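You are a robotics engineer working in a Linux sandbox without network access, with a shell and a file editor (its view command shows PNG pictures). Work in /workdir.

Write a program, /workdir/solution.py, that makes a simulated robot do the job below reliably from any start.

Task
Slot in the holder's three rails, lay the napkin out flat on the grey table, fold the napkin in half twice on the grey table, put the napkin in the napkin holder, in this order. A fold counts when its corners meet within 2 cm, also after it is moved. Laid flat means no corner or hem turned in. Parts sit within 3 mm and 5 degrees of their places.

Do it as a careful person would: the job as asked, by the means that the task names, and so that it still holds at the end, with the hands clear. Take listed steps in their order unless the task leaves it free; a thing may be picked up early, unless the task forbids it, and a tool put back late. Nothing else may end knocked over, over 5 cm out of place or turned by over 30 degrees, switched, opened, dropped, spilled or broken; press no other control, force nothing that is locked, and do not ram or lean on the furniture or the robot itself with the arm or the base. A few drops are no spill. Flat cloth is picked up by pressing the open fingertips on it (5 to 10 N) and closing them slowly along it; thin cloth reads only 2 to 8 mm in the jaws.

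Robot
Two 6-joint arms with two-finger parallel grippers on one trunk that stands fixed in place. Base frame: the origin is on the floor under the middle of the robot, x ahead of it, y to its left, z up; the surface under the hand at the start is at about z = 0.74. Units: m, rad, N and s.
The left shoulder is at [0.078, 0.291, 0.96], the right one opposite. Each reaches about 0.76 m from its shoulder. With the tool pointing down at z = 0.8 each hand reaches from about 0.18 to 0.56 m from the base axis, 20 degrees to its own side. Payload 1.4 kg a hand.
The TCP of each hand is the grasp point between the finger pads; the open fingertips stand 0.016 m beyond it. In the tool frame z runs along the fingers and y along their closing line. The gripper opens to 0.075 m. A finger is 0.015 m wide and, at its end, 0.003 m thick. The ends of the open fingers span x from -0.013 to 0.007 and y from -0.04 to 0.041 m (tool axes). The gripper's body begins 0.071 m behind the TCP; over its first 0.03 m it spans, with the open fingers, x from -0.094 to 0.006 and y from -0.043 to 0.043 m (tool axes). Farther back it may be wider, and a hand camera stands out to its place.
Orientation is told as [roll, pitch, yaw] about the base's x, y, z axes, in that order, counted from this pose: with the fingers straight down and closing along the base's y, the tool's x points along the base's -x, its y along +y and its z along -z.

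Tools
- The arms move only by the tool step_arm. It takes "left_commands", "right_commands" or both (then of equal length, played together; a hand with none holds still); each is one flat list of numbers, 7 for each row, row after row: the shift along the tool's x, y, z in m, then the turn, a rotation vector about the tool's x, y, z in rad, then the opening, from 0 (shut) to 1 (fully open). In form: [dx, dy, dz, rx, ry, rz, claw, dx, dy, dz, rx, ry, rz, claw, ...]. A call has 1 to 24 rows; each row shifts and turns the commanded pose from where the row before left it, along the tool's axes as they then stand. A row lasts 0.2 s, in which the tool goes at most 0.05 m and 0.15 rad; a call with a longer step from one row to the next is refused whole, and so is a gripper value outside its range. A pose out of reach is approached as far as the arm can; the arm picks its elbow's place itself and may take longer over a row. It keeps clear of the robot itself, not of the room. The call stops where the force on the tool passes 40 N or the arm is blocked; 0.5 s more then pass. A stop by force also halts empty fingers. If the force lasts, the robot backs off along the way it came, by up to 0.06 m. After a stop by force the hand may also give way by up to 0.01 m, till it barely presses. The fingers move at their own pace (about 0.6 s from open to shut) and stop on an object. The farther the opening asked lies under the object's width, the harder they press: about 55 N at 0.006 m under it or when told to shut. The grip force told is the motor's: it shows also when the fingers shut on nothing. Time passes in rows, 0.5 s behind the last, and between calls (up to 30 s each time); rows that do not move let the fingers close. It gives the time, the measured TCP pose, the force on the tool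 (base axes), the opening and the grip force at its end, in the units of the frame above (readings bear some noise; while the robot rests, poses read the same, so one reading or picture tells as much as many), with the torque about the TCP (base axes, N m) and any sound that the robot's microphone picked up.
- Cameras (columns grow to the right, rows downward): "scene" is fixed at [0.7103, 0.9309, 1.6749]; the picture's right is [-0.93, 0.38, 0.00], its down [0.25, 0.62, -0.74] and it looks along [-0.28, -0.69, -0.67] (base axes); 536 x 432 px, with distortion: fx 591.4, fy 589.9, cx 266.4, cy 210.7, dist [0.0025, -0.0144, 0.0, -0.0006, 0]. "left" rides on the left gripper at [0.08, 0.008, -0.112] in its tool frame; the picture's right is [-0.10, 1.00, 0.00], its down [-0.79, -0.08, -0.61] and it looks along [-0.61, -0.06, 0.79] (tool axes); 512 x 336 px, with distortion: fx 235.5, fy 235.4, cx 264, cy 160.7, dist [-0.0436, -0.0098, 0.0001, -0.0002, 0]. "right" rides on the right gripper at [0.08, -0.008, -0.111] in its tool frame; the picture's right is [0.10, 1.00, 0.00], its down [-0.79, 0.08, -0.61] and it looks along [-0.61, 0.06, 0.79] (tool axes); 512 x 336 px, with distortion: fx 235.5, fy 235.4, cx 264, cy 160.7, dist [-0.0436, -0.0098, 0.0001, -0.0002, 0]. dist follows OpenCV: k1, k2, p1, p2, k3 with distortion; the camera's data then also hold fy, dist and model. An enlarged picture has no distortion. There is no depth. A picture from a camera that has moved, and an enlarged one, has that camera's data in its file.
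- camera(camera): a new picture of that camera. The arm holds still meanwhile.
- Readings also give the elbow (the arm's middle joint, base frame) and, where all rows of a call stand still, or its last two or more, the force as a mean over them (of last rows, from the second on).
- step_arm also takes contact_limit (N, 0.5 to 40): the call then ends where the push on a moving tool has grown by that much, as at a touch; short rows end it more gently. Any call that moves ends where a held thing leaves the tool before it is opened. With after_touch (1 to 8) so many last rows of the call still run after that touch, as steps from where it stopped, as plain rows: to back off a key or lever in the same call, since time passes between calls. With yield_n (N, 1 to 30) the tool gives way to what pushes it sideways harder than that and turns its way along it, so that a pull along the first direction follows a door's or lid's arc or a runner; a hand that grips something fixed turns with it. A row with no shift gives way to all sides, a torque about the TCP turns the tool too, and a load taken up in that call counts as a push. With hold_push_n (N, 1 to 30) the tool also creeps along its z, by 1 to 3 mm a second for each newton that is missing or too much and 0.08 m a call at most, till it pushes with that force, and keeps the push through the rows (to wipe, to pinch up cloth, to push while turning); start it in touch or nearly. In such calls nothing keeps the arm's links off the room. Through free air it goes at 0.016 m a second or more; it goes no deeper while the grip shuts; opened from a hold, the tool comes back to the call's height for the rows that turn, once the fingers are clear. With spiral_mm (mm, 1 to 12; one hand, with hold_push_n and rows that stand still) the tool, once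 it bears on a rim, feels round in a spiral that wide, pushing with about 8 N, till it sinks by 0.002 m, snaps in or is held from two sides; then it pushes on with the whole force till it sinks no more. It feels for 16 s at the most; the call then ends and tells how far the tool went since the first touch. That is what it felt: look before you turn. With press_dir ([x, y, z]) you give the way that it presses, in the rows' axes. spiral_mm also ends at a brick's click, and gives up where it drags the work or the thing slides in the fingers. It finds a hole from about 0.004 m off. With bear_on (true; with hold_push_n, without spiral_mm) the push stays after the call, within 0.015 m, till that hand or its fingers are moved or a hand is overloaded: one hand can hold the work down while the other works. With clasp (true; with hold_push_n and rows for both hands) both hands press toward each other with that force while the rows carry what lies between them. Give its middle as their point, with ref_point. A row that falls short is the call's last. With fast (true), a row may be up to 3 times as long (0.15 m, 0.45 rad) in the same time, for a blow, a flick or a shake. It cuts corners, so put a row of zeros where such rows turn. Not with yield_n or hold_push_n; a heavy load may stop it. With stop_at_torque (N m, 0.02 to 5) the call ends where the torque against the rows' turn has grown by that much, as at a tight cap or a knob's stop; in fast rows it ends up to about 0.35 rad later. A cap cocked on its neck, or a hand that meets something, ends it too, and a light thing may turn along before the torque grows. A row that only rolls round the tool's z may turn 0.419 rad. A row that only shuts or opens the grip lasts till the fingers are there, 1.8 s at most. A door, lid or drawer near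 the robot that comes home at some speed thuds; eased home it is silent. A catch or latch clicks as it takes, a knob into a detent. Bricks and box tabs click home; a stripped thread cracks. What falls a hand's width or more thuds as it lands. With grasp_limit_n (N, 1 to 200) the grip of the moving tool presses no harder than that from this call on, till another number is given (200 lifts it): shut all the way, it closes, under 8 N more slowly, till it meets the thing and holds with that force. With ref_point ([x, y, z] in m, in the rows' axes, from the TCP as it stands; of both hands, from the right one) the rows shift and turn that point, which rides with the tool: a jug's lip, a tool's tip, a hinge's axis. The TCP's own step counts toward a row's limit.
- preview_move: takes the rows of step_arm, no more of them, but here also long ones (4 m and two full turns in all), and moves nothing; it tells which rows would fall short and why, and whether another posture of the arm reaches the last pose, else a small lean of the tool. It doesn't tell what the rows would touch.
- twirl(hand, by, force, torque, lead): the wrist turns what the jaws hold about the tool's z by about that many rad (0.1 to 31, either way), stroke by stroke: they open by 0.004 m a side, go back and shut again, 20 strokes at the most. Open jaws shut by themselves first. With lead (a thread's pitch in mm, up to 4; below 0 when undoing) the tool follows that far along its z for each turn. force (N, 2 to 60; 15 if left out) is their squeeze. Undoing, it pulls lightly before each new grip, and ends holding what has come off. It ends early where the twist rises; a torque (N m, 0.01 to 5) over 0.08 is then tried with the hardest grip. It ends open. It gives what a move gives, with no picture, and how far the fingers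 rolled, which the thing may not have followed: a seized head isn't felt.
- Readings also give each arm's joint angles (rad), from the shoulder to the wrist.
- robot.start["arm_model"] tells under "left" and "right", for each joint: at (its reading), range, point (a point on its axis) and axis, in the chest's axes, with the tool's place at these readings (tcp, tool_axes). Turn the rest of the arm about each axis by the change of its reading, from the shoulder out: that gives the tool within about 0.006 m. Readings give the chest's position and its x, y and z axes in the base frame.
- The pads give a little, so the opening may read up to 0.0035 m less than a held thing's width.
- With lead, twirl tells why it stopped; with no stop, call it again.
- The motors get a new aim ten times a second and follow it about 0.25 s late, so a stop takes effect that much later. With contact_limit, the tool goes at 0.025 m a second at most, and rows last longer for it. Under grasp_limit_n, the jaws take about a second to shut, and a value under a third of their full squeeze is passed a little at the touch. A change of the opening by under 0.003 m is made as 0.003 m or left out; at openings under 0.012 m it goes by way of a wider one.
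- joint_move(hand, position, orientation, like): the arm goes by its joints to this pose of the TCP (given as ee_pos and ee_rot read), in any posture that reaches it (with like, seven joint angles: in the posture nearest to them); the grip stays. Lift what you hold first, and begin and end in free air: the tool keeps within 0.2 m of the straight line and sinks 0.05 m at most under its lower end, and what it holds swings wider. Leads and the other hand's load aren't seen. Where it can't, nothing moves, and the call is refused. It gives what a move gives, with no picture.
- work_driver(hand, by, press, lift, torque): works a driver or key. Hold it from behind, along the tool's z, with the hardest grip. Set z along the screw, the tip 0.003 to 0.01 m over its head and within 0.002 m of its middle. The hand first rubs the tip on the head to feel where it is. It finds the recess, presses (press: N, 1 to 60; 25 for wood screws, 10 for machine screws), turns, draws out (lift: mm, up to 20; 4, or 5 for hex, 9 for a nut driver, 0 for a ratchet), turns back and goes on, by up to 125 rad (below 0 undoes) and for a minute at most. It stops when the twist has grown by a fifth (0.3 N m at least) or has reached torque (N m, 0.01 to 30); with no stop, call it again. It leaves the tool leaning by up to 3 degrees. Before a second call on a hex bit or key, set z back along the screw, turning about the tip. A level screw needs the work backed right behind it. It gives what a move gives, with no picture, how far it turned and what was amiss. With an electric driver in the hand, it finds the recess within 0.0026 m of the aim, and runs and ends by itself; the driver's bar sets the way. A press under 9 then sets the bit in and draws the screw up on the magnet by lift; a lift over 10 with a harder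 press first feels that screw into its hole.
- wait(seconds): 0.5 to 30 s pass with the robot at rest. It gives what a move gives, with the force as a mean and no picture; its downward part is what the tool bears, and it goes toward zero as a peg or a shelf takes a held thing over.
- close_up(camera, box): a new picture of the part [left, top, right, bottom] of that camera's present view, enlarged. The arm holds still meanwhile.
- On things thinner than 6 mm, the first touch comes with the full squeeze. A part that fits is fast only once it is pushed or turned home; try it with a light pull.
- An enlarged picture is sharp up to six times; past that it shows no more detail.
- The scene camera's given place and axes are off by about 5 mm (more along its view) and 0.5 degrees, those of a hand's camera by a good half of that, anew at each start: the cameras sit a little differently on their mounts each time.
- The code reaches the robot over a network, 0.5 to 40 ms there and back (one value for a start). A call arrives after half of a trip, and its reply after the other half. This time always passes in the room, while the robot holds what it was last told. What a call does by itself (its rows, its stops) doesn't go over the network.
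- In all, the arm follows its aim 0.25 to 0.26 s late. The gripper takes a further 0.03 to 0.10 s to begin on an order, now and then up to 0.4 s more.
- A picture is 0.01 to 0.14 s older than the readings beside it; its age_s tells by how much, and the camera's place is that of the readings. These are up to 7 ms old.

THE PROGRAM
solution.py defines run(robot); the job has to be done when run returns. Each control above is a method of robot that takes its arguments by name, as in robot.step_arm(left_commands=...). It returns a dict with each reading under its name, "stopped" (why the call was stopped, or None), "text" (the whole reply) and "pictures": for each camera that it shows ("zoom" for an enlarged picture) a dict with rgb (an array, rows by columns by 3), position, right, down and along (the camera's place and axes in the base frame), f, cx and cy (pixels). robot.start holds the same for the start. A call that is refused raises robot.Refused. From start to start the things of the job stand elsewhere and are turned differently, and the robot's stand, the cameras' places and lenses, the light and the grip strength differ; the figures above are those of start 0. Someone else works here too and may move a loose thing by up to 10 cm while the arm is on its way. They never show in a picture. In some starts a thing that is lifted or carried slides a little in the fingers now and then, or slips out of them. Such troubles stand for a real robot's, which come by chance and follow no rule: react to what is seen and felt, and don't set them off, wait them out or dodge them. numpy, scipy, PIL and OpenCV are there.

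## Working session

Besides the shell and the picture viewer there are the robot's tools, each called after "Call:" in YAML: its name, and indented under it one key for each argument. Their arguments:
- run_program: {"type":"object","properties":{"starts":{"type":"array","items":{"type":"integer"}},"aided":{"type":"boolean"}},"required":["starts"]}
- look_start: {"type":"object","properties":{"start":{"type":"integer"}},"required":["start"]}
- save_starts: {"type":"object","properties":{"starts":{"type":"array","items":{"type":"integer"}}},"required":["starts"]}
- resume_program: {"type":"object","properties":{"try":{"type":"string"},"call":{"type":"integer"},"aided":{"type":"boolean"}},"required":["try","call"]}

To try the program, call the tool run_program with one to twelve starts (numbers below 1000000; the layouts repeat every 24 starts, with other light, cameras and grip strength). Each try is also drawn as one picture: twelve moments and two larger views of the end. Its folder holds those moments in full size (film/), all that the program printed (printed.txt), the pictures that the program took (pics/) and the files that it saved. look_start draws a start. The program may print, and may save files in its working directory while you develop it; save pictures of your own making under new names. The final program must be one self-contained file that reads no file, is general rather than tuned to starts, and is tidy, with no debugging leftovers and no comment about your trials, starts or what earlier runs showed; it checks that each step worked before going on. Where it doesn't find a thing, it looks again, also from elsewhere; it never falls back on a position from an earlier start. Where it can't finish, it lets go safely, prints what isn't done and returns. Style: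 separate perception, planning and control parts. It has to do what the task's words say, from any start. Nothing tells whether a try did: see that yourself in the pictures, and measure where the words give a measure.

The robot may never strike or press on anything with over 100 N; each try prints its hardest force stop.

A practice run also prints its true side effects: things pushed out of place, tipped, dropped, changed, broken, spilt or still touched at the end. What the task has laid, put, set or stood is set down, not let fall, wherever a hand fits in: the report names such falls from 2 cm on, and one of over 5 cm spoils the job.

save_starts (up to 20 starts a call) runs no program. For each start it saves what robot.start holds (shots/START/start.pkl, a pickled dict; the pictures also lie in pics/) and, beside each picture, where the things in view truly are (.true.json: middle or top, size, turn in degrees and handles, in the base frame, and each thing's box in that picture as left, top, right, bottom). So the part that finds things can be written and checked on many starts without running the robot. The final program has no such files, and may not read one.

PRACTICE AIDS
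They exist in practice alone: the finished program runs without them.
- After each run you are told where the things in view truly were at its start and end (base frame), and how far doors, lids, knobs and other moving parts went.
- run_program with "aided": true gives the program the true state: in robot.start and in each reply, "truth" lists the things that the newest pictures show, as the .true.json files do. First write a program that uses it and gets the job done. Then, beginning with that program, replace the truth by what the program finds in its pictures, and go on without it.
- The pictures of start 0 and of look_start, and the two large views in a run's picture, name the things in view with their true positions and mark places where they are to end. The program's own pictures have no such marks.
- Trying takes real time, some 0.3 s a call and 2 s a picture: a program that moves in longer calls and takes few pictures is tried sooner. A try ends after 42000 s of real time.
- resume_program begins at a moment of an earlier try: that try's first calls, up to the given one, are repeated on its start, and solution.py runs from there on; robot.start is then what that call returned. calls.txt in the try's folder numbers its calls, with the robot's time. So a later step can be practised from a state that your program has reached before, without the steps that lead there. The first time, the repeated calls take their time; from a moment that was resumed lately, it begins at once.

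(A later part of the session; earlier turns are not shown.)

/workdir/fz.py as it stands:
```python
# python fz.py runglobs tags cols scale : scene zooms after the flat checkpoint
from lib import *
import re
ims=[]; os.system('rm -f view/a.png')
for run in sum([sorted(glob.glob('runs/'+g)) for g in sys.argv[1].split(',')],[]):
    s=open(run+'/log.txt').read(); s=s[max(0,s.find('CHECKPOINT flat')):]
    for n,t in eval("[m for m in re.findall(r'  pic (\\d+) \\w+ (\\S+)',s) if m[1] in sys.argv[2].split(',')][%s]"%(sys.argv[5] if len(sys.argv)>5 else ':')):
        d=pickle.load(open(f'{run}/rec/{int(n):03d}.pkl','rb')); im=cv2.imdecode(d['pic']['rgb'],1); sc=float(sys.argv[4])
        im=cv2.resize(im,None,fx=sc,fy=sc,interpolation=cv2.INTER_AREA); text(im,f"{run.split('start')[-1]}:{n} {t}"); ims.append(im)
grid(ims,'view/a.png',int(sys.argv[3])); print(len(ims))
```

View /workdir/view/a.png

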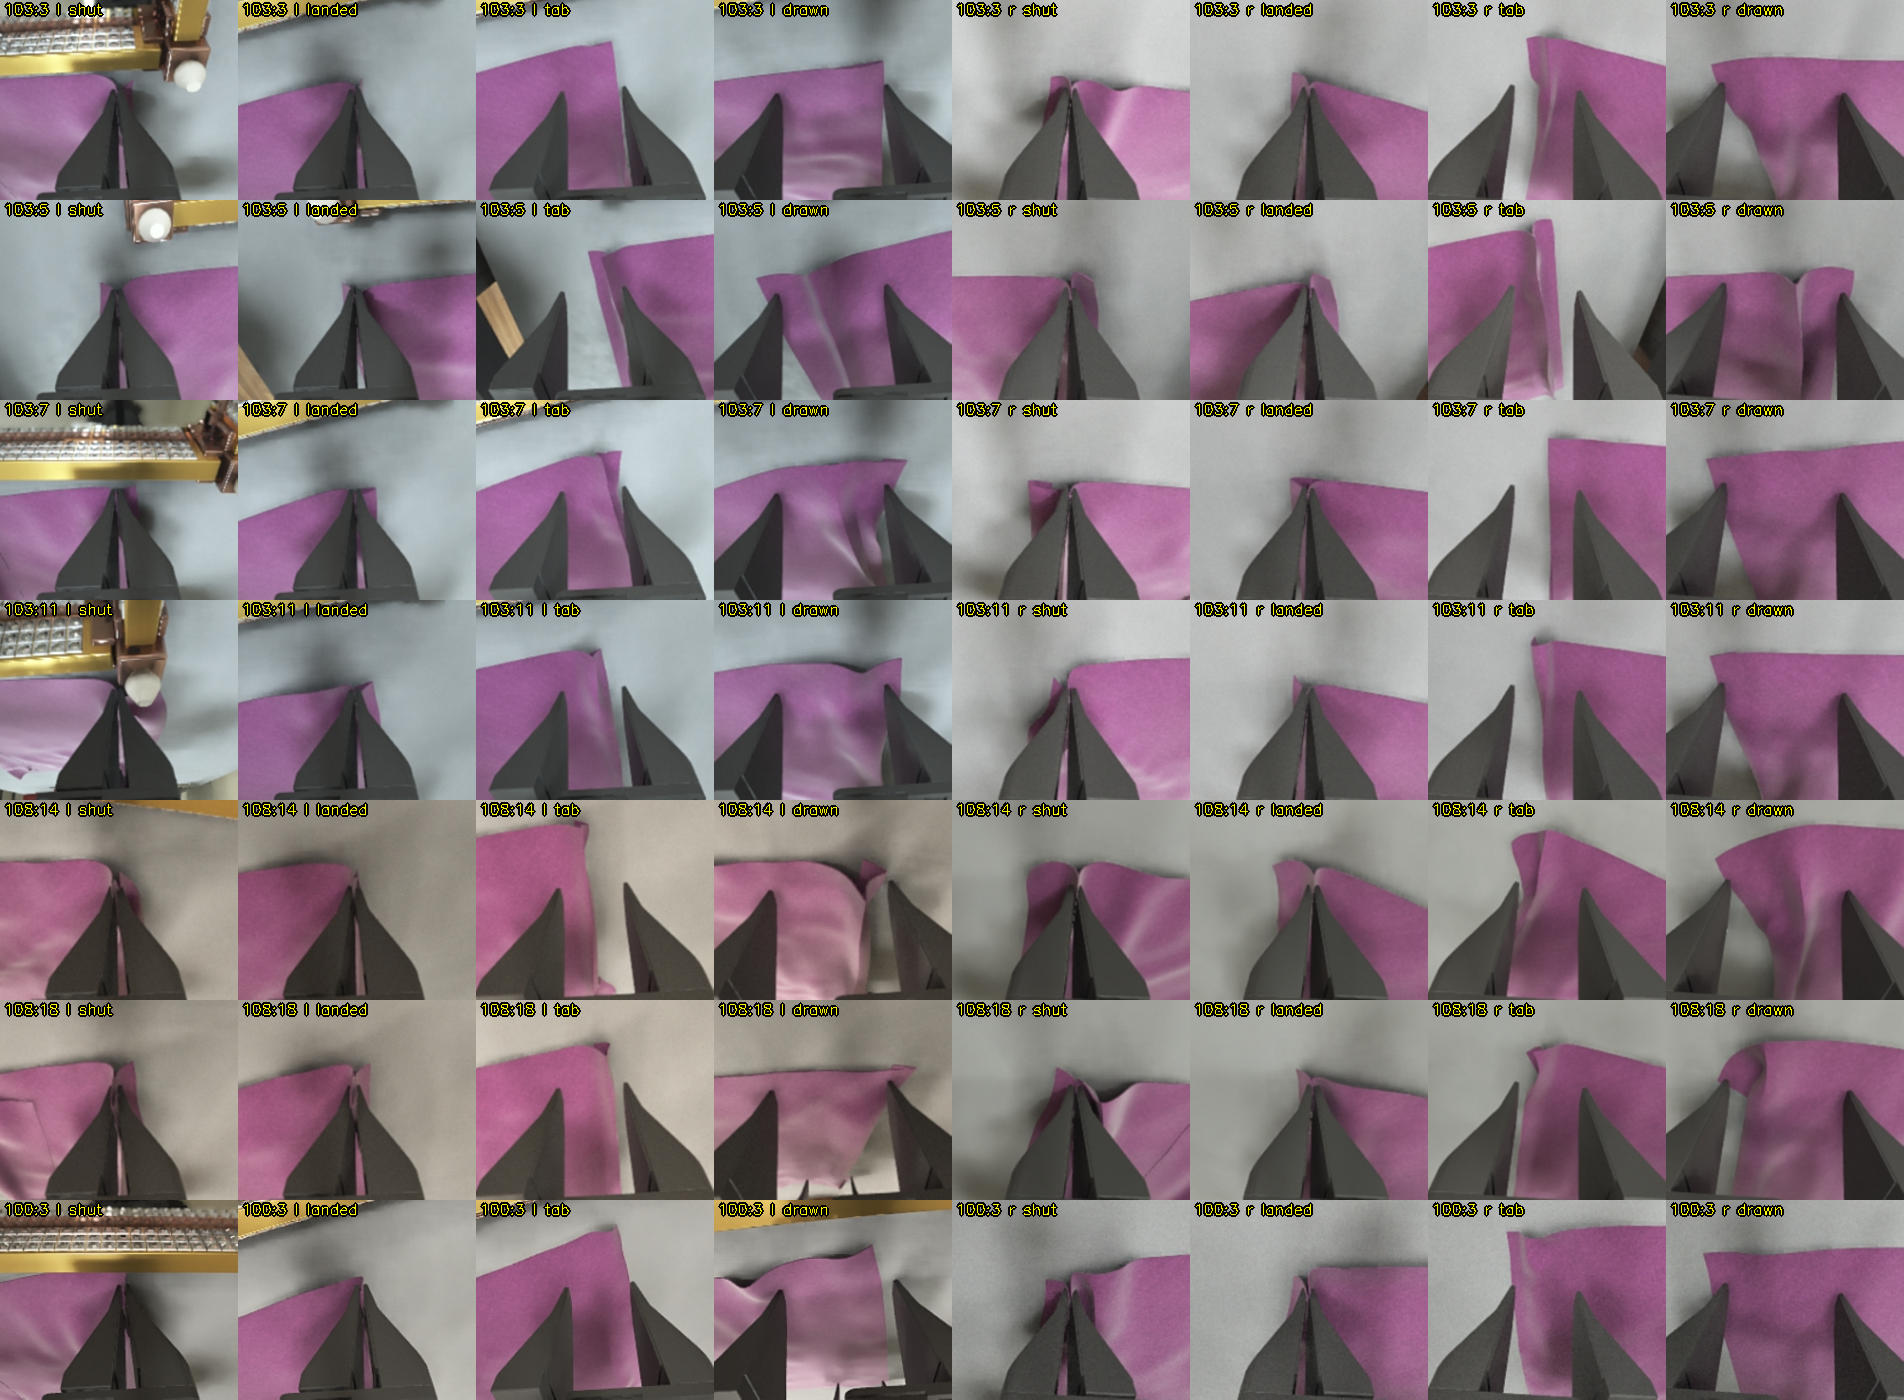

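```bash
cd /workdir; python3 fz.py 050_start100,050_start110,050_start106 z-pinched,z-lifted,z-laid 6 0.55; cp view/a.png view/b.png;  python3 fz.py 050_start101,050_start104,050_start105 z-pinched,z-lifted,z-laid,z-check 5 0.65 3:8; for k in 100 110 106 101 104 105; do echo == $k; sed -n '/CHECKPOINT flat/,/^FOLD[12] /p;/^FOLD1 xy gaps \[ *[0-9]\. /,/^FOLD2 /p' runs/050_start$k/log.txt | grep -E "^FOLD|widths \{|z-pinched open|z-lifted open|slips|TEXT" | cut -c1-190 | uniq | sed 's/np.float64//g; s/NAPKIN //; s/, /,/g'; done
```

```text
11
15
== 100
FOLD {'left': [0.396,0.003,0.74,-1.45,0.0],'right': [0.422,-0.289,0.74,1.7,0.0]}
  slips {'left': (0.3),'right': (2.3)}
  widths {'left': 0.0019,'right': 0.0019} 0.056
z-pinched open 0.85 top 0.768 [[551,36,741],[262,-2,741],[313,-331,741],[578,-299,741]] sides [336. 291. 333. 267.]
z-lifted open 0.14 top 0.913 [[685,-91,764],[668,-99,751],[487,-379,768],[514,-380,759]] sides [336.  23. 334.  28.]
FOLD1 xy gaps [ 14.  27. 318. 332. 334. 348.]
FOLD {'left': [0.414,0.022,0.74,-1.54,0.0],'right': [0.409,-0.265,0.74,1.6,0.0]}
  slips {'left': (-1.1),'right': (1.5)}
  widths {'left': 0.0111,'right': 0.0019} 0.056
z-pinched open 0.86 top 0.77 [[275,-289,741],[561,-273,741],[558,54,741],[277,43,741]] sides [332. 286. 327. 281.]
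z-lifted open 0.13 top 0.919 [[490,-370,752],[519,-363,764],[683,-86,775],[655,-86,753]] sides [328.  32. 322.  36.]
FOLD1 xy gaps [ 23.  68. 308. 322. 327. 345.]
== 110
FOLD {'left': [0.384,-0.0,0.74,-1.56,0.0],'right': [0.395,-0.289,0.74,1.58,0.0]}
  slips {'left': (0.9),'right': (3.8)}
  slips {'left': (-1.0),'right': (-1.3)}
  widths {'left': 0.0019,'right': 0.0016} 0.056
z-pinched open 0.86 top 0.769 [[534,18,741],[532,-314,742],[254,-324,741],[244,4,751]] sides [291. 332. 278. 328.]
z-lifted open 0.13 top 0.913 [[682,-117,760],[480,-377,761],[447,-373,766],[649,-115,749]] sides [ 35. 329.  34. 328.]
FOLD1 xy gaps [ 15.  28. 320. 335. 336. 350.]
== 106
FOLD {'left': [0.405,-0.046,0.74,-1.65,0.0],'right': [0.378,-0.332,0.74,1.49,0.0]}
  slips {'left': (4.0),'right': (0.3)}
  slips {'left': (-1.7),'right': (1.7)}
  widths {'left': 0.002,'right': 0.002} 0.056
z-pinched open 0.87 top 0.769 [[271,-4,741],[551,-45,741],[519,-372,746],[237,-334,741]] sides [332. 283. 329. 285.]
z-lifted open 0.15 top 0.91 [[678,-135,749],[673,-142,769],[515,-432,770],[497,-413,754]] sides [332.  22. 330.  31.]
== 101
FOLD {'left': [0.41,0.02,0.74,-1.56,0.0],'right': [0.415,-0.272,0.74,1.58,0.0]}
  slips {'left': (0.9),'right': (0.2)}
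    TEXT stopped in row 6 (left hand): the held thing left the tool; the commanded pose is now the measured one
  widths {'left': 0.0018,'right': 0.0018} 0.056
z-pinched open 0.89 top 0.769 [[262,44,741],[266,-287,741],[560,-290,741],[555,41,741]] sides [293. 331. 294. 331.]
z-lifted open 0.18 top 0.91 [[660,-91,748],[486,-367,751],[495,-382,765],[669,-101,761]] sides [ 19. 326.  22. 331.]
FOLD1 xy gaps [  5.   5. 326. 330. 331. 335.]
FOLD {'left': [0.38,-0.113,0.74,-0.56,0.6],'right': [0.482,-0.173,0.74,-0.56,0.3]}
  slips {'left': (-1.6),'right': (-3.1)}
  slips {'left': (0.1),'right': (-0.8)}
  widths {'left': 0.0024,'right': 0.0032} 0.074
z-pinched open 0.41 top 0.785 [[564,-59,752],[428,-298,741],[428,-300,742],[561,-71,749]] sides [ 13. 275.   2. 265.]
z-lifted open 0.08 top 0.928 [[618,-126,741],[595,-145,741],[584,-151,741],[619,-131,746]] sides [ 7. 30. 13. 41.]
FOLD2 xy gaps [ 4. 10. 12. 15. 16. 26.]
== 104
FOLD {'left': [0.402,-0.023,0.74,-1.58,0.0],'right': [0.398,-0.318,0.74,1.56,0.0]}
  slips {'left': (1.3),'right': (3.8)}
  slips {'left': (0.3),'right': (-0.3)}
  widths {'left': 0.0017,'right': 0.002} 0.056
z-pinched open 0.89 top 0.768 [[252,1,741],[242,-331,741],[538,-339,741],[542,-6,741]] sides [290. 332. 296. 333.]
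z-lifted open 0.17 top 0.917 [[654,-125,763],[495,-413,750],[497,-422,763],[675,-140,772]] sides [ 27. 329.  16. 334.]
FOLD1 xy gaps [  3.   5. 328. 329. 330. 332.]
FOLD {'left': [0.378,-0.144,0.74,-0.54,0.6],'right': [0.479,-0.213,0.74,-0.54,0.3]}
  slips {'left': (-9.2),'right': (1.3)}
  slips {'left': (1.5),'right': (0.2)}
  widths {'left': 0.0084,'right': 0.0025} 0.074
z-pinched open 0.43 top 0.776 [[552,-83,741],[445,-341,741],[447,-341,741],[555,-99,741]] sides [ 16. 279.   2. 265.]
z-lifted open 0.07 top 0.917 [[607,-142,741],[601,-183,752],[596,-196,761],[623,-151,758]] sides [25. 43. 17. 53.]
FOLD2 xy gaps [14. 22. 26. 37. 46. 59.]
== 105
FOLD {'left': [0.424,0.016,0.74,-1.51,0.0],'right': [0.442,-0.276,0.74,1.64,0.0]}
  slips {'left': (-0.3),'right': (4.2)}
  slips {'left': (-0.3),'right': (-2.7)}
  widths {'left': 0.0018,'right': 0.0018} 0.056
z-pinched open 0.88 top 0.767 [[563,55,741],[588,-280,741],[304,-302,741],[269,27,747]] sides [295. 336. 285. 331.]
z-lifted open 0.16 top 0.909 [[673,-94,758],[503,-384,759],[479,-370,756],[660,-92,748]] sides [ 17. 336.  28. 332.]
FOLD1 xy gaps [  4.   7. 330. 330. 333. 334.]
FOLD {'left': [0.374,-0.118,0.74,-0.56,0.6],'right': [0.479,-0.18,0.74,-0.56,0.3]}
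  slips {'left': (-5.3),'right': (-3.3)}
  slips {'left': (4.0),'right': (-0.7)}
  widths {'left': 0.0,'right': 0.0027} 0.074
  slips {'left': (-5.2),'right': (-5.7)}
  slips {'left': (-1.2),'right': (1.5)}
  widths {'left': 0.003,'right': 0.0027} 0.074
z-pinched open 0.4 top 0.786 [[550,-93,741],[421,-303,741],[389,-317,747],[543,-109,741]] sides [ 17. 246.  35. 259.]
z-lifted open 0.11 top 0.913 [[622,-157,768],[569,-142,742],[521,-118,747],[618,-165,786]] sides [ 20.  61.  54. 115.]
FOLD2 xy gaps [21. 34. 39. 42. 68. 80.]
```

View /workdir/view/a.png

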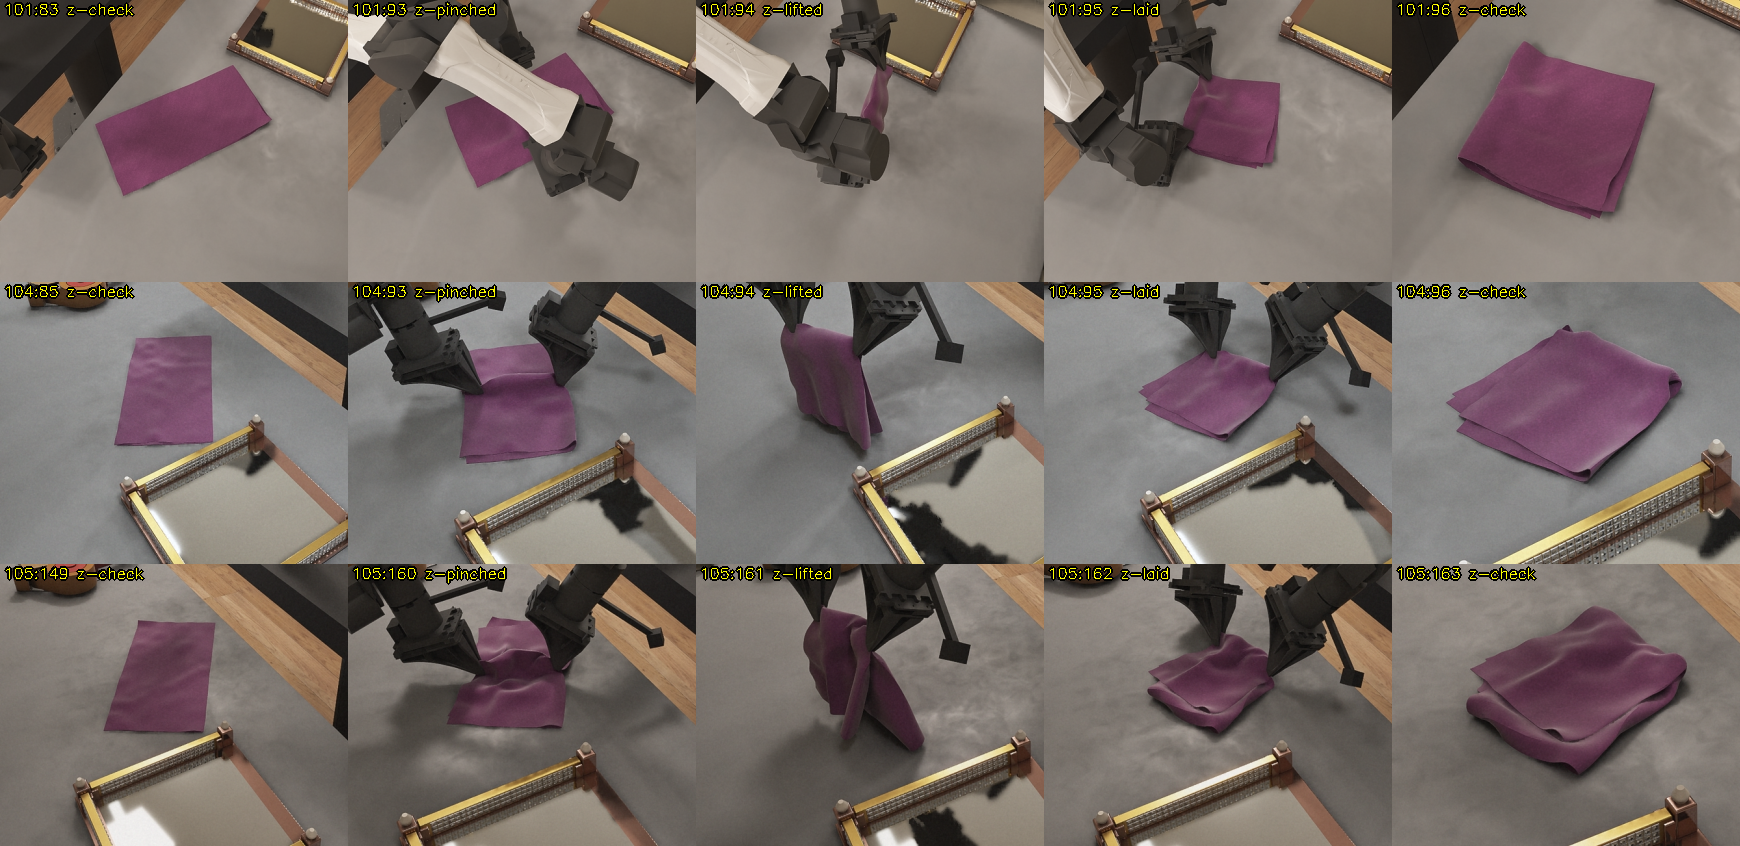

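```bash
cd /workdir; ls; wc -l parts/*
```

```text
an1.py
an10.py
an11.py
an12.py
an13.py
an14.py
an2.py
an3.py
an4.py
an5.py
an6.py
an7.py
an8.py
an9.py
build.py
coll.pkl
crop.py
e1.py
e2.py
e3.py
ed.py
err.pkl
err2.pkl
exp.py
exp_full.py
expc.py
fz.py
gr.py
grid.py
lg.sh
lib.py
lying.pkl
mock.py
mock2.py
parts
parts_039
parts_043
parts_049
pics
pin.py
plan.py
rt.py
runs
sheet.py
shots
solution.py
st.py
start0
t1.py
t10.py
t11.py
t12.py
t13.py
t14.py
t15.py
t16.py
t17.py
t18.py
t19.py
t2.py
t20.py
t21.py
t22.py
t23.py
t24.py
t25.py
t26.py
t27.py
t28.py
t29.py
t3.py
t30.py
t4.py
t5.py
t6.py
t7.py
t8.py
t9.py
v.py
view
zc.py
    18 parts/base0.py
    93 parts/dev.py
    34 parts/p00_head.py
    62 parts/p05_dev.py
    91 parts/p10_geometry.py
   182 parts/p20_view.py
   100 parts/p22_holder.py
    93 parts/p24_calibration.py
   116 parts/p26_rails.py
   112 parts/p30_napkin.py
    62 parts/p32_sheet.py
   108 parts/p40_kin.py
   108 parts/p42_poses.py
   143 parts/p44_grips.py
    97 parts/p46_slots.py
   239 parts/p60_control.py
   134 parts/p70_job.py
   125 parts/p72_cloth.py
   175 parts/p74_spread.py
   233 parts/p76_rails.py
   137 parts/p78_fold.py
    37 parts/p90_run.py
  2499 total
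```

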